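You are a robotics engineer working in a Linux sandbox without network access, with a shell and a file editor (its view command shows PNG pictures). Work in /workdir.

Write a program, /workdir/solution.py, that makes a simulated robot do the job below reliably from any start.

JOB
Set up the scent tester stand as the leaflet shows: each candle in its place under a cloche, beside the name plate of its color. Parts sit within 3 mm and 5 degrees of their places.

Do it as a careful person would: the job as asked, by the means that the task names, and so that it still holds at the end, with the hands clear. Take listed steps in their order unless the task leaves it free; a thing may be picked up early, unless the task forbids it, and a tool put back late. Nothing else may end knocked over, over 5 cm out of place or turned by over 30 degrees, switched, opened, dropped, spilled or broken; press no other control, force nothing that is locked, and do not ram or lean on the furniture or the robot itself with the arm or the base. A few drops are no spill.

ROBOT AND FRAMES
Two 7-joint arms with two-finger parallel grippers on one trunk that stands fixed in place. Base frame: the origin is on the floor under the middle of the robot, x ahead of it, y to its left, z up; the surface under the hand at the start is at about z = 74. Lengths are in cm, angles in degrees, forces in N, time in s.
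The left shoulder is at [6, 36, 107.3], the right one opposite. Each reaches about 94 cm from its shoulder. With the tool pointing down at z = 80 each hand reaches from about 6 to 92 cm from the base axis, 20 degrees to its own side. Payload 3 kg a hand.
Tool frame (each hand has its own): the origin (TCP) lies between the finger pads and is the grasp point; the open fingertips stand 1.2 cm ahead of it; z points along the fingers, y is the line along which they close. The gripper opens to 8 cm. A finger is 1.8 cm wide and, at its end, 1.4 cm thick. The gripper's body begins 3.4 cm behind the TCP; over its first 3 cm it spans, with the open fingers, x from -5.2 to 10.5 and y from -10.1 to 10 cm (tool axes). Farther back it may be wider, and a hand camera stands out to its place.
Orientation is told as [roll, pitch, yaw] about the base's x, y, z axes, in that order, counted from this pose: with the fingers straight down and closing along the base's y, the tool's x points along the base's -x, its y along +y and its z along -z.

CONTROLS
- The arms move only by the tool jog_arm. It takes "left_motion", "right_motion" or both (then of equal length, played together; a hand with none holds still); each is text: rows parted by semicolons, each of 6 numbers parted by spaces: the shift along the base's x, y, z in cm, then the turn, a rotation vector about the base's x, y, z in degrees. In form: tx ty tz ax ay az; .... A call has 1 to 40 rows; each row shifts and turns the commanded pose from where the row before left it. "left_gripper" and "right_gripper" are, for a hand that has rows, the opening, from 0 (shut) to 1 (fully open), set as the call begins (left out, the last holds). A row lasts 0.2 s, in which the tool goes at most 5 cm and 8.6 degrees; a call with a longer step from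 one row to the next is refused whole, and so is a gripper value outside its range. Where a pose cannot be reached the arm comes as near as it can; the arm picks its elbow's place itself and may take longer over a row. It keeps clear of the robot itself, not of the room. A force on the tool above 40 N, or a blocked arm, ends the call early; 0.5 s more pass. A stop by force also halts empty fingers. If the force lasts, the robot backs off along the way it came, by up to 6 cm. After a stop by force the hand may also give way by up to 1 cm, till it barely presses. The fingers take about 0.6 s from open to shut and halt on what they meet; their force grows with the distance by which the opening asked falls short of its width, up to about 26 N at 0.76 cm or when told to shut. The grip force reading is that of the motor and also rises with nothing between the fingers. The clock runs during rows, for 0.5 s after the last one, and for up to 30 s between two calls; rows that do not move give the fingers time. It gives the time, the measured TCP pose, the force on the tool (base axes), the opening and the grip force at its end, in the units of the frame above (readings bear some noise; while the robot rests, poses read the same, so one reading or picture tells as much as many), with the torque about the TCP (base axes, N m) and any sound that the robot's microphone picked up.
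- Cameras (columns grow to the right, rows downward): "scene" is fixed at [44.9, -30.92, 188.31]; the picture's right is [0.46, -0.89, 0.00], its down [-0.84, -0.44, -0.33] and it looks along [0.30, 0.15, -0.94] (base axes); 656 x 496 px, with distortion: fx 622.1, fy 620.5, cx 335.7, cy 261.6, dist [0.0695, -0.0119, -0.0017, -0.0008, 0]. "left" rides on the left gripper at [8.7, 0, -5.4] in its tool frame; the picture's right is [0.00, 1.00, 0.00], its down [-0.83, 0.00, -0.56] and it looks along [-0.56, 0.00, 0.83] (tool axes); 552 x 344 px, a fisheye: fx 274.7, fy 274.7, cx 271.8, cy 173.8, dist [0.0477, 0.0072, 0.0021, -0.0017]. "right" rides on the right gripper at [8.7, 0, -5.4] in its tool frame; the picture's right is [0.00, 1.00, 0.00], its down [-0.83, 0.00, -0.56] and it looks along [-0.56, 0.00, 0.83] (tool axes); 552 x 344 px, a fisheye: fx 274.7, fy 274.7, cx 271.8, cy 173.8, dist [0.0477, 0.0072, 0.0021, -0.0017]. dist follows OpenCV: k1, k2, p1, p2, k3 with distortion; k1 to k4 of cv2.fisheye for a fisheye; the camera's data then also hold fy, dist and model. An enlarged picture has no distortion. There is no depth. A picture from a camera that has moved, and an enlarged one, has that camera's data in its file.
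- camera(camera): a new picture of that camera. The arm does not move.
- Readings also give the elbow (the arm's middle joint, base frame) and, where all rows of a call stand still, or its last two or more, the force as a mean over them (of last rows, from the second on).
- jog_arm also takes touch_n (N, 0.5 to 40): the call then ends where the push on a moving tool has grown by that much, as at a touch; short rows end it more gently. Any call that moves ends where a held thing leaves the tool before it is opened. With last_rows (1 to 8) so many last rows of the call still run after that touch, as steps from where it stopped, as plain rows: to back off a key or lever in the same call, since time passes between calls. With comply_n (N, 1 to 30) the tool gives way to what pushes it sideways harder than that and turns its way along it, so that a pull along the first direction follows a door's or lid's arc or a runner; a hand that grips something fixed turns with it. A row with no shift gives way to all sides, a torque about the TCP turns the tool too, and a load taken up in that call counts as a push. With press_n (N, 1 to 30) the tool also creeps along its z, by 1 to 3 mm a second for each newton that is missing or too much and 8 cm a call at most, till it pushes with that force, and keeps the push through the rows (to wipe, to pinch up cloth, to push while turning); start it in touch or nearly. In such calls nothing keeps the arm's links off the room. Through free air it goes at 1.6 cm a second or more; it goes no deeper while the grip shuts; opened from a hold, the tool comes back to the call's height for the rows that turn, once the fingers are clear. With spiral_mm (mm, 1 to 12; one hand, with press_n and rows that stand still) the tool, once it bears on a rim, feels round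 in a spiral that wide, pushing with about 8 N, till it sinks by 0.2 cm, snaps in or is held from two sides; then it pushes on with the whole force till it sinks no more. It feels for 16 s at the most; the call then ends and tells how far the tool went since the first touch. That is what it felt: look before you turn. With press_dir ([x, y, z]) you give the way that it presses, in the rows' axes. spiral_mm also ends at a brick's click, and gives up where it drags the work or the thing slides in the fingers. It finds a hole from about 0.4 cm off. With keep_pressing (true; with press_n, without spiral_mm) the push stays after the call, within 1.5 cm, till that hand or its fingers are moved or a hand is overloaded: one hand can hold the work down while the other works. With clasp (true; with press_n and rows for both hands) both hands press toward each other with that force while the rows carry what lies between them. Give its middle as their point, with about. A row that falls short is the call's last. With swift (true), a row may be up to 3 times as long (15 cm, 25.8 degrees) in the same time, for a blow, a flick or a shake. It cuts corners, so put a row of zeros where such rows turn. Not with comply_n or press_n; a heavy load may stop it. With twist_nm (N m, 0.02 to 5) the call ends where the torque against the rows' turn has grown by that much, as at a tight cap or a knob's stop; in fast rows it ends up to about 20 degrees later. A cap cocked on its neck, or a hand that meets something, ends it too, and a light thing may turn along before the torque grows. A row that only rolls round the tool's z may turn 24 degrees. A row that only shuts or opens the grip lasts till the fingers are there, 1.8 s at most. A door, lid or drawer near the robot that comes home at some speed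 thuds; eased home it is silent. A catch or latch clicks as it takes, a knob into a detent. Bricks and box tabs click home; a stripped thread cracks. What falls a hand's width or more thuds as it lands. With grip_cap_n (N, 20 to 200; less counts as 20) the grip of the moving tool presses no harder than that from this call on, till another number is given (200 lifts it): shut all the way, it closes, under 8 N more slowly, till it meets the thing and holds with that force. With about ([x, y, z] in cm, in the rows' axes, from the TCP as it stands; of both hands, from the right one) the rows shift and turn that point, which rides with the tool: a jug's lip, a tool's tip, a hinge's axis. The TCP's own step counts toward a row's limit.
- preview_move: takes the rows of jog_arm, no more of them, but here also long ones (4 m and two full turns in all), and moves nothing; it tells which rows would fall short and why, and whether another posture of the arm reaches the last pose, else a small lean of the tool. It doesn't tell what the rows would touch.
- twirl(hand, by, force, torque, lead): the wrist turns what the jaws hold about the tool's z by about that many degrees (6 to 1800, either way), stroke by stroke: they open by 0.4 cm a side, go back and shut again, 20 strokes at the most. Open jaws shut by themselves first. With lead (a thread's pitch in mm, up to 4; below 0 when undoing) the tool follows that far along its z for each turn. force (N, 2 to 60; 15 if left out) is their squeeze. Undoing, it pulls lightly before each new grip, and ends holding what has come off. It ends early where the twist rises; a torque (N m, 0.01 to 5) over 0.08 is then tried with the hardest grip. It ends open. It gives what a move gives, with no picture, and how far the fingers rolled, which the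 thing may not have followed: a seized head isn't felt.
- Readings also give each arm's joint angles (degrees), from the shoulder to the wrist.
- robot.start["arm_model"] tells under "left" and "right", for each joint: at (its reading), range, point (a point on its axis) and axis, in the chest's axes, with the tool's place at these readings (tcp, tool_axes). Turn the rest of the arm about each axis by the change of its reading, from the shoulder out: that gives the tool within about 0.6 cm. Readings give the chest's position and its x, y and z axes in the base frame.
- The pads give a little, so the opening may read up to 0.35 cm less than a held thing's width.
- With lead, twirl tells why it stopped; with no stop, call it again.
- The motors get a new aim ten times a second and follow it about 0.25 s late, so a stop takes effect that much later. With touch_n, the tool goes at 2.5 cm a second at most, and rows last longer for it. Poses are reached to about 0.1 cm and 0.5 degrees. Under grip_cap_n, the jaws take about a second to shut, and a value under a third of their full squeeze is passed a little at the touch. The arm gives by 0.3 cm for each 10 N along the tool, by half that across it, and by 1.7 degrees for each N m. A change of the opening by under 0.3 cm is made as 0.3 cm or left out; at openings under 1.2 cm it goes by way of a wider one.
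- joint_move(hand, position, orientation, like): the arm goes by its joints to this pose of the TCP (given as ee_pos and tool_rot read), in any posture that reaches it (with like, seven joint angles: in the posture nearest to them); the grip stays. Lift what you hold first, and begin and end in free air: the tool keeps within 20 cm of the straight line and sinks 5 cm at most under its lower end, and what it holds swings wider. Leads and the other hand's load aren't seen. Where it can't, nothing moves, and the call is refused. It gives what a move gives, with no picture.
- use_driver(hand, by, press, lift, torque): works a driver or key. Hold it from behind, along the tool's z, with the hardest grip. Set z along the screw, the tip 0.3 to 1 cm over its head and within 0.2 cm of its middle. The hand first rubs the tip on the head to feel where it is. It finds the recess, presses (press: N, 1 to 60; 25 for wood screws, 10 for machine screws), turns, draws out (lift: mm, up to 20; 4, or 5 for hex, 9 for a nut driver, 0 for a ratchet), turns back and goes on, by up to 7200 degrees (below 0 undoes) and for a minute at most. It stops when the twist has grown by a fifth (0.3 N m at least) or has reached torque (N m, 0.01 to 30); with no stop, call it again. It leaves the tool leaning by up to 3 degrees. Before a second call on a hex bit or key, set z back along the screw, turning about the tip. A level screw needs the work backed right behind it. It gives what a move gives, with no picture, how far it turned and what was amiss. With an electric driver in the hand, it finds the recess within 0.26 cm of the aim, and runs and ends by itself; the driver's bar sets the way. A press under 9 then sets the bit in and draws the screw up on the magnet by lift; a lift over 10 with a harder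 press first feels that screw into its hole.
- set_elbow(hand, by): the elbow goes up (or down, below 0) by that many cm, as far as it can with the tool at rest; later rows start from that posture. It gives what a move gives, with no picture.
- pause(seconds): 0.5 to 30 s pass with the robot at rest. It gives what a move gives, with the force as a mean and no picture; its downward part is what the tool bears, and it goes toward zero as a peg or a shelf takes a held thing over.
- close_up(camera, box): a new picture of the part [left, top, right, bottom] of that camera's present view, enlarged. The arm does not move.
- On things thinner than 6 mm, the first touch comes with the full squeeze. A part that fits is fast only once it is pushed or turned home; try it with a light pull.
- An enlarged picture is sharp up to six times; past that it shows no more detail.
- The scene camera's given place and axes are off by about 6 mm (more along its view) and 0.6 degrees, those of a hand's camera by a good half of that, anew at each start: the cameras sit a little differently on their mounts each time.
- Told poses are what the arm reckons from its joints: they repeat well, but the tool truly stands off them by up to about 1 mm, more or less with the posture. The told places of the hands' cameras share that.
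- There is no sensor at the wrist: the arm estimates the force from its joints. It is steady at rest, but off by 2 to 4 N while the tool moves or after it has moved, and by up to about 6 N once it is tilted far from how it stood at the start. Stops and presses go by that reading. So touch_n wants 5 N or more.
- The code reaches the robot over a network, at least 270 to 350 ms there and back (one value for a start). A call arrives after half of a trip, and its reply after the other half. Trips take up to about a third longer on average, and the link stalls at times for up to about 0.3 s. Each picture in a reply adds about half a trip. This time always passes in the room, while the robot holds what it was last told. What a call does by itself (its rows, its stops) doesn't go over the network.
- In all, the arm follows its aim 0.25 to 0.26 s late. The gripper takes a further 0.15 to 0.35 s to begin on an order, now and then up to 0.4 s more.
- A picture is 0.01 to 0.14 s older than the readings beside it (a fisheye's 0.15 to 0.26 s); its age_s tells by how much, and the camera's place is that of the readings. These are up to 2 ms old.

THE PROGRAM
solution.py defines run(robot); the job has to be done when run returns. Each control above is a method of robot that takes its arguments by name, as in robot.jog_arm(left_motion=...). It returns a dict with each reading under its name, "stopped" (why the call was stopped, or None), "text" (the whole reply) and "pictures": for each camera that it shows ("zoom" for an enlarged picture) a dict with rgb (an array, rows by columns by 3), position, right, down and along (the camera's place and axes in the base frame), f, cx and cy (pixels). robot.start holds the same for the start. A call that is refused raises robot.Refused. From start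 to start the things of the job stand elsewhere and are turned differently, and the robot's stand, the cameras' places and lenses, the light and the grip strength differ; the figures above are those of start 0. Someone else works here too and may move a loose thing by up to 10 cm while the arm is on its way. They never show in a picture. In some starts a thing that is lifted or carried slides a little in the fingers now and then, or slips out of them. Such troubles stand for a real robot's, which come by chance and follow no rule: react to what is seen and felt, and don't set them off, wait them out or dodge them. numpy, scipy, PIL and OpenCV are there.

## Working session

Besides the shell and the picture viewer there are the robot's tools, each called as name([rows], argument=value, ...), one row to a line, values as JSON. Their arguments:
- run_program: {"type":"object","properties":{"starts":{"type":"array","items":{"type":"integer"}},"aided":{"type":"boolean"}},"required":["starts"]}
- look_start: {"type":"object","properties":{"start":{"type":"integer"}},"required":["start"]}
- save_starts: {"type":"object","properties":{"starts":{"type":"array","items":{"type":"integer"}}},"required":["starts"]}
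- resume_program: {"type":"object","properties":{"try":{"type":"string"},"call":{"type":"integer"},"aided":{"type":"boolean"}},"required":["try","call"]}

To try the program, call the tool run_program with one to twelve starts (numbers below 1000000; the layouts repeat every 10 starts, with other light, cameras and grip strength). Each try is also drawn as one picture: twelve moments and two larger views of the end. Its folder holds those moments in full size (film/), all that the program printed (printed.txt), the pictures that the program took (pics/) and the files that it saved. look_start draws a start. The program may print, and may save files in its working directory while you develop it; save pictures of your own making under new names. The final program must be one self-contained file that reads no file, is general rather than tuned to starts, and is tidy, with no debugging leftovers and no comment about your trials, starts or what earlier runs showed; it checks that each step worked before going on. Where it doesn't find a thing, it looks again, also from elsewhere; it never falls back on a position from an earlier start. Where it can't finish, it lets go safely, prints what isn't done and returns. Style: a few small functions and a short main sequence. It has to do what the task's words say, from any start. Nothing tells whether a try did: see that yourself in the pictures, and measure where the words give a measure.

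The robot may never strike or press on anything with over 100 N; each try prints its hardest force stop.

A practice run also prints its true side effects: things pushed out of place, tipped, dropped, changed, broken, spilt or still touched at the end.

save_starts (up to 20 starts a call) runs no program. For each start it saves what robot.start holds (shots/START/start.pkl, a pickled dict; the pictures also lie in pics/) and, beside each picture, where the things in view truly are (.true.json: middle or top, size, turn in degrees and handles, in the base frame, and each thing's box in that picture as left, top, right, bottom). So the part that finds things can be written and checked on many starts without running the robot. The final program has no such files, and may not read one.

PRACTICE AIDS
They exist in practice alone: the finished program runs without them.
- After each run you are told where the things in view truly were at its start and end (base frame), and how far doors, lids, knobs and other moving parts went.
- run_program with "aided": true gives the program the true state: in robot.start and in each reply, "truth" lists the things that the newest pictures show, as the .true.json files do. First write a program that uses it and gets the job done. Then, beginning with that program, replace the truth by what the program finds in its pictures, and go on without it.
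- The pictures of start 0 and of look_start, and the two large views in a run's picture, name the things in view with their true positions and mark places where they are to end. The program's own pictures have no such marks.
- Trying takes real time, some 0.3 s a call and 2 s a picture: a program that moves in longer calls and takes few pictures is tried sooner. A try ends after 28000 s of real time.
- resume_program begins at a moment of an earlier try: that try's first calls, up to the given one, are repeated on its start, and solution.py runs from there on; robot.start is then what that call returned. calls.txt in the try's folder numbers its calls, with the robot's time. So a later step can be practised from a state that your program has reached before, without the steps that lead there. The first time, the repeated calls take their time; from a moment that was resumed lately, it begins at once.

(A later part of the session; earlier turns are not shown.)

```bash
cd /workdir && wc -l src/* && cat src/a_geo.py src/b_fit.py
```

```text
  218 src/a_geo.py
  118 src/b_fit.py
   92 src/c_search.py
  145 src/d_arm.py
  169 src/e_bench.py
   74 src/f_plan.py
  211 src/g_job.py
 1027 total
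"""Sets up the scent tester stand with two arms and their hand cameras. Lengths in cm, angles in degrees."""
from collections import namedtuple
from functools import lru_cache
from itertools import islice, product

import cv2
import numpy as np
from scipy.spatial.transform import Rotation

# ---------------------------------------------------------------- poses

HANDS = ("left", "right")
UP = np.array([0.0, 0.0, 1.0])
DOWN = np.diag([-1.0, 1.0, -1.0])  # the tool's axes with its fingers straight down


def rot(axes, angles):
    return Rotation.from_euler(axes, angles, degrees=True).as_matrix()


def pose(place=(0, 0, 0), axes=np.eye(3)):
    T = np.eye(4)
    T[:3, :3], T[:3, 3] = axes, place
    return T


def flat(x, y, z, yaw=0.0):
    return pose((x, y, z), rot("z", yaw))


def twist(step):
    """The pose for a shift and a rotation vector."""
    return pose(step[:3], Rotation.from_rotvec(step[3:], degrees=True).as_matrix())


def shifted(T, by):
    return pose(T[:3, 3] + by, T[:3, :3])


def between(A, B):
    """Shift and rotation vector, in base axes, that take pose A to pose B."""
    return np.r_[B[:3, 3] - A[:3, 3], Rotation.from_matrix(B[:3, :3] @ A[:3, :3].T).as_rotvec(degrees=True)]


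def moved(T, step):
    return pose(T[:3, 3] + step[:3], twist(step)[:3, :3] @ T[:3, :3])


def apply(T, points):
    return np.asarray(points) @ T[:3, :3].T + T[:3, 3]


def yaw_of(T):
    return np.degrees(np.arctan2(T[1, 0], T[0, 0]))


def norm(v):
    return np.linalg.norm(v, axis=-1)


def unit(v):
    return v / (norm(v)[..., None] + 1e-12)


inv = np.linalg.inv

# ---------------------------------------------------------------- the kit
# A part's origin is the middle of its foot; seen from the stand's front, x runs right, y back and z up.
# A solid is a row: middle, half sizes, 1 if it is an upright cylinder.


def block(x, y, z):
    lo, hi = np.transpose([x, y, z])
    return np.r_[(lo + hi) / 2, (hi - lo) / 2, 0]


def drum(radius, z):
    return np.r_[0, 0, np.mean(z), radius, radius, (z[1] - z[0]) / 2, 1]


def loop(points):
    return list(zip(points, np.roll(points, -1, axis=0)))


def oblong(x, y, z, dx, dy):
    return np.array([(x + a * dx / 2, y + b * dy / 2, z) for a, b in ((-1, -1), (1, -1), (1, 1), (-1, 1))])


def ring(x, y, z, radius, n=20):
    a = np.arange(n) * 2 * np.pi / n
    radius *= 1 + (np.pi / n) ** 2 / 3
    return np.c_[x + radius * np.cos(a), y + radius * np.sin(a), np.full(n, z)]


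def prism(outline, by):
    outline = np.array(outline, float)
    return loop(outline) + loop(outline + by) + list(zip(outline, outline + by))


def lathe(profile):
    """Points and normals of the surface that a profile of (radius, height) sweeps about z."""
    (r, z), (dr, dz) = ((profile[1:] + profile[:-1]) / 2).T, unit(np.diff(profile, axis=0)).T
    out = unit(ring(0, 0, 0, 1, 72))[:, None]
    return [(a[:, None] * out + b[:, None] * UP).reshape(-1, 3) for a, b in ((r, z), (dz, -dr))]


def arc(z, radius, rise, first, last):
    a = np.radians(np.linspace(first, last, 28))
    return np.c_[radius * np.cos(a), z + rise * np.sin(a)]


class Shape:
    """Solids, which hide things and are kept clear of, and edges and round faces, which are fitted to pictures."""

    def __init__(self, solids, lines=(), profile=(), piece=1.2, faint=0.05):
        self.solids, self.faint = np.array(solids), faint
        self.skin = lathe(np.reshape(profile, (-1, 2)))
        self.pieces = []
        for a, b in lines:
            cuts = np.linspace(a, b, int(np.ceil(norm(b - a) / piece)) + 1)
            self.pieces += zip(cuts[:-1], cuts[1:])
        self.pieces = np.reshape(self.pieces, (-1, 2, 3))


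def slab(dx, dy, dz, marks=(), piece=1.2):
    lines = prism(oblong(0, 0, 0, dx, dy), (0, 0, dz)) + [line for mark in marks for line in loop(mark)]
    return Shape([block((-dx / 2, dx / 2), (-dy / 2, dy / 2), (0, dz))], lines, piece=piece)


def pot(radius, height, rings):
    lines = [line for r, z in [(radius, 0), (radius, height), *rings] for line in loop(ring(0, 0, z, r))]
    return Shape([drum(radius, (0, height))], lines, np.linspace((radius, 0), (radius, height), 8))


GROOVE = np.array([12.0, 2.2, 0.6])  # where the right side's foot stands in the base
WELL = np.array([0.0, -8.6, 1.0])  # where the cup stands in the base
STEPS = ((0, -5.0, 4.0), (0, 1.72, 8.8))  # where the tiers lie on a side
NOTCH = (0, 6.6, 14.7)  # where the header's foot is on a side
SLOT = np.array([2.8, 0, 0.4])  # where the right plate stands in a tier
DISH = np.array([8.3, 0, 0.8])  # where the right candle stands in a tier

SIDE_OUTLINE = [(-8, 0), (-8, 4), (-6.07, 4), (-6.07, 5.4), (-3.95, 5.4), (-3.95, 4), (-1.44, 4), (-1.44, 8.8),
                (0.67, 8.8), (0.67, 10.2), (2.78, 10.2), (2.78, 8.8), (5.1, 8.8), (5.1, 18), (6.2, 18),
                (6.2, 16.3), (7, 16.3), (7, 18), (8, 18), (8, 0)]
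SHAPES = {
    "base": slab(28, 22.4, 1.6, [oblong(x, GROOVE[1], 1.6, 1, 16.1) for x in (-12, 12)]
                 + [ring(0, WELL[1], 1.6, 1.9)], piece=2.0),
    "side": Shape([block((-0.45, 0.45), y, (0, z)) for y, z in (
        ((-8, 8), 4), ((-6.07, -3.95), 5.4), ((-1.44, 8), 8.8), ((0.67, 2.78), 10.2), ((5.1, 8), 16.3),
        ((5.1, 6.2), 18), ((7, 8), 18))], prism([(-0.45, y, z) for y, z in SIDE_OUTLINE], (0.9, 0, 0))),
    "tier": slab(27, 5.8, 1.2, [mark for s in (-1, 1) for mark in (
        oblong(12 * s, 0, 1.2, 1, 2.3), oblong(SLOT[0] * s, 0, 1.2, 4.5, 0.44), ring(DISH[0] * s, 0, 1.2, 2, 16))]),
    "header": slab(27, 0.6, 4.6),
    "plate": slab(4.4, 0.3, 4, piece=0.7),
    "candle": pot(1.9, 2.4, [(1.83, 2.4), (1.9, 0.72), (1.9, 1.92)]),
    "cup": pot(1.8, 3, [(1.53, 3)]),
    "cloche": Shape([drum(2.45, (0, 3.8)), drum(2, (3.8, 4.4)), drum(1.3, (4.4, 4.85)), drum(0.77, (4.85, 6.55))],
                    loop(ring(0, 0, 0, 2.43, 24)),
                    np.r_[np.linspace((2.43, 0), (2.43, 2.7), 9), arc(2.95, 2.43, 1.9, 0, 80),
                          arc(5.8, 0.77, 0.77, -55, 90)], faint=0.03),
    "side rack": slab(10, 18, 1.4),
    "plate rack": slab(12.6, 7.6, 1.2),
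    "header rack": slab(28.4, 3.2, 1.6),
    "table": Shape([block((-99, 99), (-99, 99), (-9, 0))]),
}


class Part:
    def __init__(self, kind, T=None, colour=None, shape=None):
        self.kind, self.T, self.colour = kind, T, colour
        self.shape = shape or SHAPES[kind]
        self.name = f"{colour} {kind}" if colour else kind
        self.round = kind in ("candle", "cloche", "cup")

    def points(self, T=None):
        return apply(self.T if T is None else T, np.r_[self.shape.pieces[:, 0], self.shape.skin[0][::41]])


class Solids:
    """The solids of some parts, as they stand."""

    def __init__(self, parts):
        rows = [(apply(p.T, s[:3]), p.T[:3, :3], s[3:6], s[6], p.kind != "cloche")
                for p in parts for s in p.shape.solids]
        self.middle, self.axes, self.half, self.round, self.opaque = (np.array(column) for column in zip(*rows))

    def local(self, points):
        return (np.reshape(points, (1, -1, 3)) - self.middle[:, None]) @ self.axes

    def distances(self, points):
        """Signed distance from each solid to each point."""
        p = self.local(points)
        q = np.abs(p) - self.half[:, None]
        drums = self.round > 0
        q[drums, :, 0] = np.hypot(p[drums, :, 0], p[drums, :, 1]) - self.half[drums, :1]
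        q[drums, :, 1] = -99
        return norm(np.maximum(q, 0)) + np.minimum(q.max(-1), 0)

    def distance(self, points):
        return self.distances(points).min(0)

    def room(self, balls):
        """The room between each solid and some balls."""
        return (self.distances(balls[:, :3]) - balls[:, 3]).min(1)

    def hide(self, eye, points, shrink=0.03):
        """Which points lie behind a solid, seen from the eye."""
        start = self.local(eye)
        ray = self.local(points) - start + 1e-9
        half = self.half[:, None] - shrink
        a, b = (-half - start) / ray, (half - start) / ray
        enter, leave = np.minimum(a, b).max(-1), np.maximum(a, b).min(-1)
        square, lead = (ray[..., :2] ** 2).sum(-1), -(ray * start)[..., :2].sum(-1)
        root = np.sqrt(np.maximum(lead ** 2 - square * ((start[..., :2] ** 2).sum(-1) - half[..., 0] ** 2), 0))
        drums = self.round[:, None] > 0
        enter = np.where(drums, np.maximum(enter, (lead - root) / square), enter)
        leave = np.where(drums, np.minimum(leave, (lead + root) / square), leave)
        return ((0 < enter) & (enter < leave) & (enter < 1))[self.opaque].any(0)


# ---------------------------------------------------------------- fitting the kit's edges to pictures


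class View:
    """A picture, the pose T of its camera, and the hands that may hide things in it."""

    def __init__(self, hand, picture, mount=np.eye(4), screens=()):
        self.hand, self.lens, self.screens = hand, picture, list(screens)
        self.told = pose(picture["position"], np.transpose([picture[k] for k in ("right", "down", "along")]))
        self.T = self.told @ mount
        self.image = cv2.GaussianBlur(picture["rgb"].astype(np.float32), (0, 0), 0.8)

    def project(self, points):
        lens, p = self.lens, apply(inv(self.T), points)
        if lens.get("model") == "fisheye":
            r = norm(p[..., :2]) + 1e-9
            t = np.arctan2(r, p[..., 2])
            scale = t * np.polyval([*lens["dist"][::-1], 1], np.minimum(t * t, 1.7)) / r
        else:
            scale = 1 / np.maximum(p[..., 2], 1e-3)
        return p[..., :2] * scale[..., None] * [lens["f"], lens.get("fy", lens["f"])] + [lens["cx"], lens["cy"]]

    def holds(self, pixels, margin=3):
        return ((pixels > margin) & (pixels < np.array(self.image.shape[1::-1]) - 1 - margin)).all(-1)

    def sample(self, pixels, image=None):
        image = self.image if image is None else image
        rows = np.clip(pixels, -9, 9999).astype(np.float32).reshape(len(pixels), -1, 2)
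        values = cv2.remap(image, rows, None, cv2.INTER_LINEAR, borderMode=cv2.BORDER_REPLICATE)
        return values.reshape(pixels.shape[:-1] + image.shape[2:])


def outline(part, eye):
    """Short pieces of a part's edges, and of its round faces where they turn away from the eye."""
    points, normals = part.shape.skin
    rays = unit(points - apply(inv(part.T), eye))
    grazing = np.flatnonzero(np.abs((rays * normals).sum(-1)) < 0.06)
    grazing = grazing[np.unique(np.round(points[grazing] / 0.5), axis=0, return_index=True)[1]]
    along = 0.2 * np.cross(normals[grazing], rays[grazing])
    return apply(part.T, np.r_[part.shape.pieces, np.stack([points[grazing] - along, points[grazing] + along], 1)])


def find_edges(view, part, solids, reach):
    """For each piece in sight: its middle, the direction across it, and the offsets and strengths of edges near it."""
    pieces = outline(part, view.T[:3, 3])
    ends = view.project(pieces)
    shown = view.holds(ends).all(-1) & (norm(ends[:, 1] - ends[:, 0]) > 1.5)
    shown[shown] = ~solids.hide(view.T[:3, 3], pieces[shown].mean(1))
    if not shown.any():
        return np.zeros((0, 3)), np.zeros((0, 3)), np.zeros((0, PEAKS)), np.zeros((0, PEAKS))
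    pieces, middle = pieces[shown], pieces[shown].mean(1)
    line = view.project(np.linspace(pieces[:, 0], pieces[:, 1], 9, axis=1)[:, 1:-1])
    normal = unit(line[:, -1] - line[:, 0]) @ [[0, 1], [-1, 0]]
    slope = ((view.project(middle[:, None] + 0.01 * np.eye(3)) - view.project(middle)[:, None]) * normal[:, None]).sum(-1)
    scale = 100 * norm(slope)[:, None]
    width = int(reach * np.median(scale)) + PEAKS
    steps = np.arange(-width, width + 1.0)
    profile = view.sample(line[:, :, None] + steps[:, None] * normal[:, None, None]).mean(1)
    change = norm((profile[:, 2:] - profile[:, :-2]) / (profile[:, 2:] + profile[:, :-2] + 30))
    before, here, after = change[:, :-2], change[:, 1:-1], change[:, 2:]
    offset = (steps[2:-2] + (after - before) / (2 * np.maximum(2 * here - before - after, 1e-9))) / scale
    strength = (here > before) * (here >= after) * here ** 2 / (here ** 2 + part.shape.faint ** 2)
    best = np.argsort(-strength / (1 + (offset / reach) ** 2), axis=1)[:, :PEAKS]
    sharp = BLUR / (0.7 * BLUR + 0.35 / scale)
    return middle, sharp * unit(slope), sharp * np.take_along_axis(offset, best, 1), np.take_along_axis(strength, best, 1)


def best_step(J, offset, strength, so_far, reach, starts):
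    """The step that brings most pieces onto edges, by narrowing robust least squares from several starts."""
    steps = np.random.default_rng(0).normal(size=(starts, J.shape[1])) * np.linspace(0, 1.5, starts)[:, None]
    for width in np.geomspace(max(reach / 5, BLUR), BLUR, 10):
        miss = offset - (steps @ J.T)[..., None]
        belief = strength * np.exp(-0.5 * np.minimum(miss / width, 9) ** 2)
        support = belief.sum(-1)
        weight = belief / (support[..., None] + 0.3) / width ** 2
        A = (J.T * weight.sum(-1)[:, None]) @ J + np.eye(J.shape[1])
        steps = np.linalg.solve(A, ((weight * offset).sum(-1) @ J - so_far)[..., None])[..., 0]
    best = np.argmax(np.log(support + 0.3).sum(-1) - 0.5 * norm(steps + so_far) ** 2)
    return steps[best], np.minimum(support[best], 1)


def fit(freedoms, parts, views, others=(), reach=1.0):
    """Moves parts and cameras till the parts' edges lie on those in the views. Gives the share that does, by part.

    A freedom is (things, spread) for things that each move alike in their own axes, or (things, spread, pivot)
    for things that move as one. The spread says how far each shift and turn may be expected to go.
    """
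    so_far = np.zeros(6 * len(freedoms))
    for reach, starts in ((reach, 100), (min(reach, 0.4), 1), (0.2, 1)):
        rows, owners = [], []
        for view in views:
            solids = Solids([*parts, *others, *view.screens])
            for part in parts:
                middle, across, offset, strength = find_edges(view, part, solids, reach)
                J = np.zeros((len(middle), len(freedoms), 6))
                for k, (things, spread, *pivot) in enumerate(freedoms):
                    for thing in {part, view} & set(things):
                        T = pivot[0] if pivot else thing.T
                        turn = np.radians(np.cross(middle - T[:3, 3], across))
                        J[:, k] = np.c_[across @ T[:3, :3], turn @ T[:3, :3]] * spread * (1 if thing is part else -1)
                rows.append((J.reshape(len(J), len(so_far)), offset, strength))
                owners += [part] * len(J)
        if not owners:
            return dict.fromkeys(parts, 0.0)
        step, support = best_step(*map(np.concatenate, zip(*rows)), so_far, reach, starts)
        so_far += step
        for (things, spread, *pivot), u in zip(freedoms, step.reshape(-1, 6)):
            for thing in things:
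                T = pivot[0] if pivot else thing.T
                thing.T = T @ twist(u * spread) @ inv(T) @ thing.T
    owned = {part: support[[owner is part for owner in owners]] for part in parts}
    return {part: values.sum() / (len(values) + 4) for part, values in owned.items()}


PEAKS = 6  # edges kept for each piece
BLUR = 0.05  # how far off an edge a piece may lie and still count
```

```bash
cd /workdir && cat src/c_search.py src/d_arm.py
```

```text
# ---------------------------------------------------------------- searching the table

CELL = 0.4
GRID = np.stack(np.meshgrid(np.arange(53, 98, CELL), np.arange(-85, 65, CELL), [0.0], indexing="ij"), -1)[:, :, 0]
TINTS = {  # log of red to green, of blue to green and of green, each against the table's grey
    "base": (0.3, -0.25, -0.6), "tier": (0.2, -0.35, 0.42), "header": (-0.07, -0.1, -0.95),
    "purple": (0.28, 0.42, -0.1), "green": (-0.3, -0.54, 0.15), "yellow": (0.18, -0.95, 0.4), "pink": (0.43, 0.04, 0.1)}
FOOT = {"side": 0.5, "header": 0.6, "plate": 0.6}  # how high these stand in their racks
LEVELS = {"base": [1.5], "tier": [1.1], "candle": [2.3], "header": [2, 4], "plate": [0.8, 3.7]}
YAWS = {"base": range(-180, 180, 4), "tier": range(-90, 90, 3), "side": (-96, -90, -84),
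        "header": range(-108, -71, 6), "plate": range(-120, -59, 15)}


def in_sight(view, points):
    pixels = view.project(points)
    return pixels, view.holds(pixels) & ~Solids(view.screens).hide(view.T[:3, 3], points).reshape(points.shape[:-1])


def likeness(view, tint, table):
    """For each pixel, how near its colour is to a tint."""
    logs = np.log(view.image + 4)
    pixels, shown = in_sight(view, GRID[::3, ::3] + table * UP)
    samples = view.sample(pixels, logs)[shown]
    grey = samples[np.argsort(np.abs(samples[:, 0] - samples[:, 2]))[:len(samples) // 2]]
    miss = (logs - np.median(grey, 0)) @ [[1, 0, 0], [-1, -1, 1], [0, 1, 0]] - tint
    return np.exp(-0.5 * norm(miss / [0.1, 0.07 + 0.2 * abs(tint[1]), 0.4]) ** 2).astype(np.float32)


def colour_scores(part, views, table, yaws):
    """For each yaw and place, how well the part's colour fills its body and stays out of its surroundings."""
    images = [likeness(view, TINTS[part.colour or part.kind], table) for view in views]
    steps = np.arange(-45, 46) * CELL
    patch = np.stack(np.meshgrid(steps, steps, [0.0], indexing="ij"), -1)[:, :, 0]
    scores = np.zeros((len(yaws), *GRID.shape[:2]))
    for level in LEVELS[part.kind]:
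        sights = [in_sight(view, GRID + (table + FOOT.get(part.kind, 0) + level) * UP) for view in views]
        votes = sum(view.sample(pixels, image) * shown for view, image, (pixels, shown) in zip(views, images, sights))
        votes = votes / (sum(shown for _, shown in sights) + 0.3)
        for score, yaw in zip(scores, yaws):
            upright = Solids([Part(part.kind, flat(0, 0, -level, yaw))])
            upright.half[:, 2] += 3 * (len(LEVELS[part.kind]) == 1)
            away = upright.distance(patch).reshape(patch.shape[:2])
            inside, around = away < 0.2, (away > 0.5) & (away < 1.7)
            score += cv2.filter2D(votes, -1, inside / inside.sum() - around / around.sum(), borderType=0)
    return scores / len(LEVELS[part.kind])


def edge_scores(part, views, table, yaw):
    """For each place, how well the pictures' edges run along the outline of a part that stands there."""
    scores, counts = np.zeros((2, *GRID.shape[:2]))
    for view in views:
        dy, dx = np.gradient(np.log(view.image + 15), axis=(0, 1))
        xx, xy, yy = (cv2.GaussianBlur(a.sum(-1), (0, 0), 0.8) for a in (dx * dx, dx * dy, dy * dy))
        grain = np.dstack([yy - xx, -2 * xy]) / (xx + yy + part.shape.faint ** 2)[..., None]
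        shown = in_sight(view, GRID + (table + 3) * UP)[1]
        for i, j in product(*(range(0, size, 20) for size in scores.shape)):
            tile = np.s_[i:i + 20, j:j + 20]
            if shown[tile].any():
                middle = GRID[tile].mean((0, 1))
                pieces = outline(Part(part.kind, flat(*middle[:2], table + FOOT.get(part.kind, 0), yaw)), view.T[:3, 3])
                run = np.diff(view.project(pieces), axis=1)[:, 0]
                angle, weight = 2 * np.arctan2(run[:, 1], run[:, 0]), shown[tile] * norm(run).sum()
                found = view.sample(view.project(GRID[tile][:, :, None] - middle + pieces.mean(1)), grain)
                scores[tile] += weight * (found * np.c_[np.cos(angle), np.sin(angle)]).sum(-1).mean(-1)
                counts[tile] += weight
    return scores / (counts + 30)


@lru_cache(1)
def score_map(kind, colour, views, table):
    """For each place, the best score of a kind of part and the yaw that gives it."""
    part, yaws = Part(kind, colour=colour), YAWS.get(kind, [-90])
    if kind in LEVELS:
        scores = colour_scores(part, views, table, yaws)
    else:
        scores = np.array([edge_scores(part, views, table, yaw) for yaw in yaws])
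    return scores.max(0), np.take(yaws, scores.argmax(0))


def search(part, views, table, others=(), near=None):
    """Poses that the part may have, likeliest first, with their scores; only clear of others and near a point."""
    best, yaw = map(np.copy, score_map(part.kind, part.colour, tuple(views), table))
    if near is not None:
        best[norm((GRID - near)[..., :2]) > 14] = -1
    if others:
        best[Solids(others).distance(GRID + (table + 1) * UP).reshape(best.shape) < 1.5] = -1
    while best.max() > 0:
        spot = np.unravel_index(best.argmax(), best.shape)
        yield flat(*GRID[spot][:2], table + FOOT.get(part.kind, 0), yaw[spot]), best[spot]
        best[norm(GRID - GRID[spot]) < 3] = -1


# ---------------------------------------------------------------- the arms

SHOULDER = {"left": np.array([6, 36, 107.3]), "right": np.array([6, -36, 107.3])}
UPPER_ARM, FOREARM, SPAN = 32.66, 39.28, 71.6
CAMERA = np.array([8.7, 0, -5.4])  # in the tool's axes
GAZE = np.array([-0.42, 0, 0.907])  # the middle of the camera's view that the fingers leave free


def aimed(place, yaw=0.0, pitch=0.0):
    """A tool pose that points down, or by the pitch away from its camera's side."""
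    return pose(place, rot("yz", (-pitch, yaw)) @ DOWN)


def bearing(T):
    """A tool pose as place, lean and yaw, in which it can be blended with another without winding up the wrist."""
    x, y, z, w = Rotation.from_matrix(T[:3, :3] @ DOWN).as_quat(canonical=True)
    yaw = 2 * np.degrees(np.arctan2(z, w))
    return np.r_[T[:3, 3], Rotation.from_matrix(rot("z", -yaw) @ T[:3, :3] @ DOWN).as_rotvec(degrees=True)[:2], yaw]


def blend(A, B, shares):
    a, b = bearing(A), bearing(B)
    return [pose(c[:3], rot("z", c[5]) @ twist([0, 0, 0, *c[3:5], 0])[:3, :3] @ DOWN)
            for c in a + np.outer(shares, b - a)]


def joints(hand, T):
    """Elbow, wrist centre and the direction from it to the tool's axis, for a raised elbow."""
    z = T[:3, 2]
    forearm = unit(T[:3, 3] - 20.7 * z - SHOULDER[hand])
    for _ in range(3):
        out = unit(forearm - (forearm @ z) * z)
        wrist = T[:3, 3] - 20.7 * z - 8.8 * out
        length, line = norm(wrist - SHOULDER[hand]), unit(wrist - SHOULDER[hand])
        along = min((length ** 2 + UPPER_ARM ** 2 - FOREARM ** 2) / (2 * length), UPPER_ARM)
        elbow = SHOULDER[hand] + along * line + np.sqrt(UPPER_ARM ** 2 - along ** 2) * unit(UP - line[2] * line)
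        forearm = unit(wrist - elbow)
    return elbow, wrist, out


def wrist_turn(hand, T):
    ahead = joints(hand, T)[1] - SHOULDER[hand]
    return abs(bearing(T)[5] - np.degrees(np.arctan2(ahead[1], ahead[0])))


def reaches(hand, T, spare=0.3):
    elbow, wrist, out = joints(hand, T)
    forearm = unit(wrist - elbow)
    return (28 < norm(wrist - SHOULDER[hand]) < SPAN - spare and wrist[0] > 30 and forearm @ T[:3, 2] < 0.95
            and T[:3, 2] @ unit(UP - forearm[2] * forearm) < -0.15 and wrist_turn(hand, T) < 145)


def drawn_in(hand, T):
    """The pose, brought nearer to the shoulder if it is out of reach."""
    for _ in range(4):
        line = joints(hand, T)[1] - SHOULDER[hand]
        T = shifted(T, -max(norm(line) - SPAN, 0) * unit(line * [1, 1, 0]))
    return T


@lru_cache(None)
def gripper(gap):
    """The hand's shape for an opening, and balls (x, y, z, radius) that fill it."""
    fingers = [block((-0.9, 0.9), sorted(side * (gap / 2 + np.array(y))), z) for side in (-1, 1) for y, z in (
        ((0, 1.45), (-0.7, 1.2)), ((1, 2.1), (-1.6, -0.7)), ((1.2, 2.7), (-3.4, -1.6)))]
    body = [block((-2.3, 2.3), (-10.2, 10.2), (-10.5, -3.4)), block((-5.3, -2.3), (-1.9, 1.9), (-8, -4.1)),
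            block((7, 11.3), (-1.5, 1.5), (-8.2, -4.5)), block((2.3, 7), (-1, 1), (-9.5, -7))]
    balls = [(*box[:3] + spot, r) for boxes, r in ((fingers, 0.3), (body, 0.9)) for box in boxes for spot in product(
        *(np.linspace(r - half, half - r, int(np.ceil((half - r) / r)) + 1) for half in box[3:6]))]
    balls += [(0, 0, z, 4.7) for z in (-13, -17, -21)] + [(0, 7, -13, 2.8), (0, -8, -10, 2.2)]
    return Shape(fingers + body + [drum(4.7, (-26, -10.5))]), np.array(balls)


def arm_balls(hand, T, gap):
    """Balls that fill the hand and the arm."""
    elbow, wrist, out = joints(hand, T)
    fork, back = np.cross(T[:3, 2], out), unit(elbow - wrist)
    links = [wrist + a * back + b * fork for a in (0, 6, 12, 18) for b in (0, 7.8)] + [wrist + 4.4 * out]
    links += [*np.linspace(wrist + 22 * back, elbow, 4), *np.linspace(elbow, SHOULDER[hand], 5)]
    balls = gripper(round(gap, 1))[1]
    return np.r_[np.c_[apply(T, balls[:, :3]), balls[:, 3]], np.c_[links, np.full(len(links), 5.4)]]


def apart(balls, others):
    return (norm(balls[:, None, :3] - others[:, :3]) - balls[:, 3:] - others[:, 3]).min()


class Arms:
    def __init__(self, robot):
        self.robot, self.readings = robot, robot.start
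        self.mount = {hand: np.eye(4) for hand in HANDS}  # from a camera's told pose to its true one
        self.lens = {hand: View(hand, robot.start["pictures"][hand]) for hand in HANDS}
        self.seat = {hand: inv(self.tool(hand)) @ self.lens[hand].told for hand in HANDS}

    def tool(self, hand):
        return pose(self.readings[f"{hand}_ee_pos"], rot("xyz", self.readings[f"{hand}_tool_rot"]) @ DOWN)

    def gap(self, hand):
        return self.readings[f"{hand}_finger_gap"]

    def balls(self, hand):
        return arm_balls(hand, self.tool(hand), self.gap(hand))

    def part(self, hand, T=None):
        return Part("hand", self.tool(hand) if T is None else T, shape=gripper(round(max(self.gap(hand), 0), 1))[0])

    def follow(self, hand, poses, gap=None, **options):
        """Takes the tool through the poses, one a row. Tells whether it got to the last without a stop."""
        if gap is not None:
            options[f"{hand}_gripper"] = float(np.clip(gap / 8, 0, 1))
        poses = [self.tool(hand), *poses]
        rows = [" ".join(f"{v:.4f}" for v in between(A, B)) for A, B in zip(poses, poses[1:])]
        for k in range(0, len(rows), 40):
            self.readings = self.robot.jog_arm(**{f"{hand}_motion": ";".join(rows[k:k + 40])}, **options)
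            if self.readings["stopped"]:
                return False
        miss = between(self.tool(hand), poses[-1])
        return norm(miss[:3]) < 0.6 and norm(miss[3:]) < 3

    def glide(self, hand, *stops, pace=3.0, **options):
        """Goes straight from stop to stop, easing in and out, by at most pace cm a row."""
        poses = [self.tool(hand)]
        for stop in stops:
            way = bearing(stop) - bearing(poses[-1])
            rows = int(1.6 * max(norm(way[:3]) / pace, (norm(way[3:5]) + abs(way[5])) / min(8, 4 * pace))) + 1
            poses += blend(poses[-1], stop, np.sin(np.linspace(0, np.pi / 2, rows + 1)[1:]) ** 2)
        return self.follow(hand, [drawn_in(hand, T) for T in poses[1:]], **options)

    def set_gap(self, hand, gap, **options):
        self.follow(hand, [self.tool(hand)] * 7, gap, **options)
        return self.gap(hand)

    def look(self, hand, at=None):
        """A picture from a hand, enlarged round some points if they are given."""
        screens = [self.part(each) for each in HANDS]
        if at is None:
            return View(hand, self.robot.camera(camera=hand)["pictures"][hand], self.mount[hand], screens)
        lens = self.lens[hand]
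        lens.T = self.tool(hand) @ self.seat[hand] @ self.mount[hand]
        pixels, size = lens.project(at), np.array(lens.image.shape[1::-1])
        low, high = np.clip(pixels.min(0) - 20, 0, size - 60), np.clip(pixels.max(0) + 20, 60, size)
        reply = self.robot.close_up(camera=hand, box=[int(v) for v in (*low, *high)])
        return View(hand, reply["pictures"]["zoom"], self.mount[hand], screens)
```

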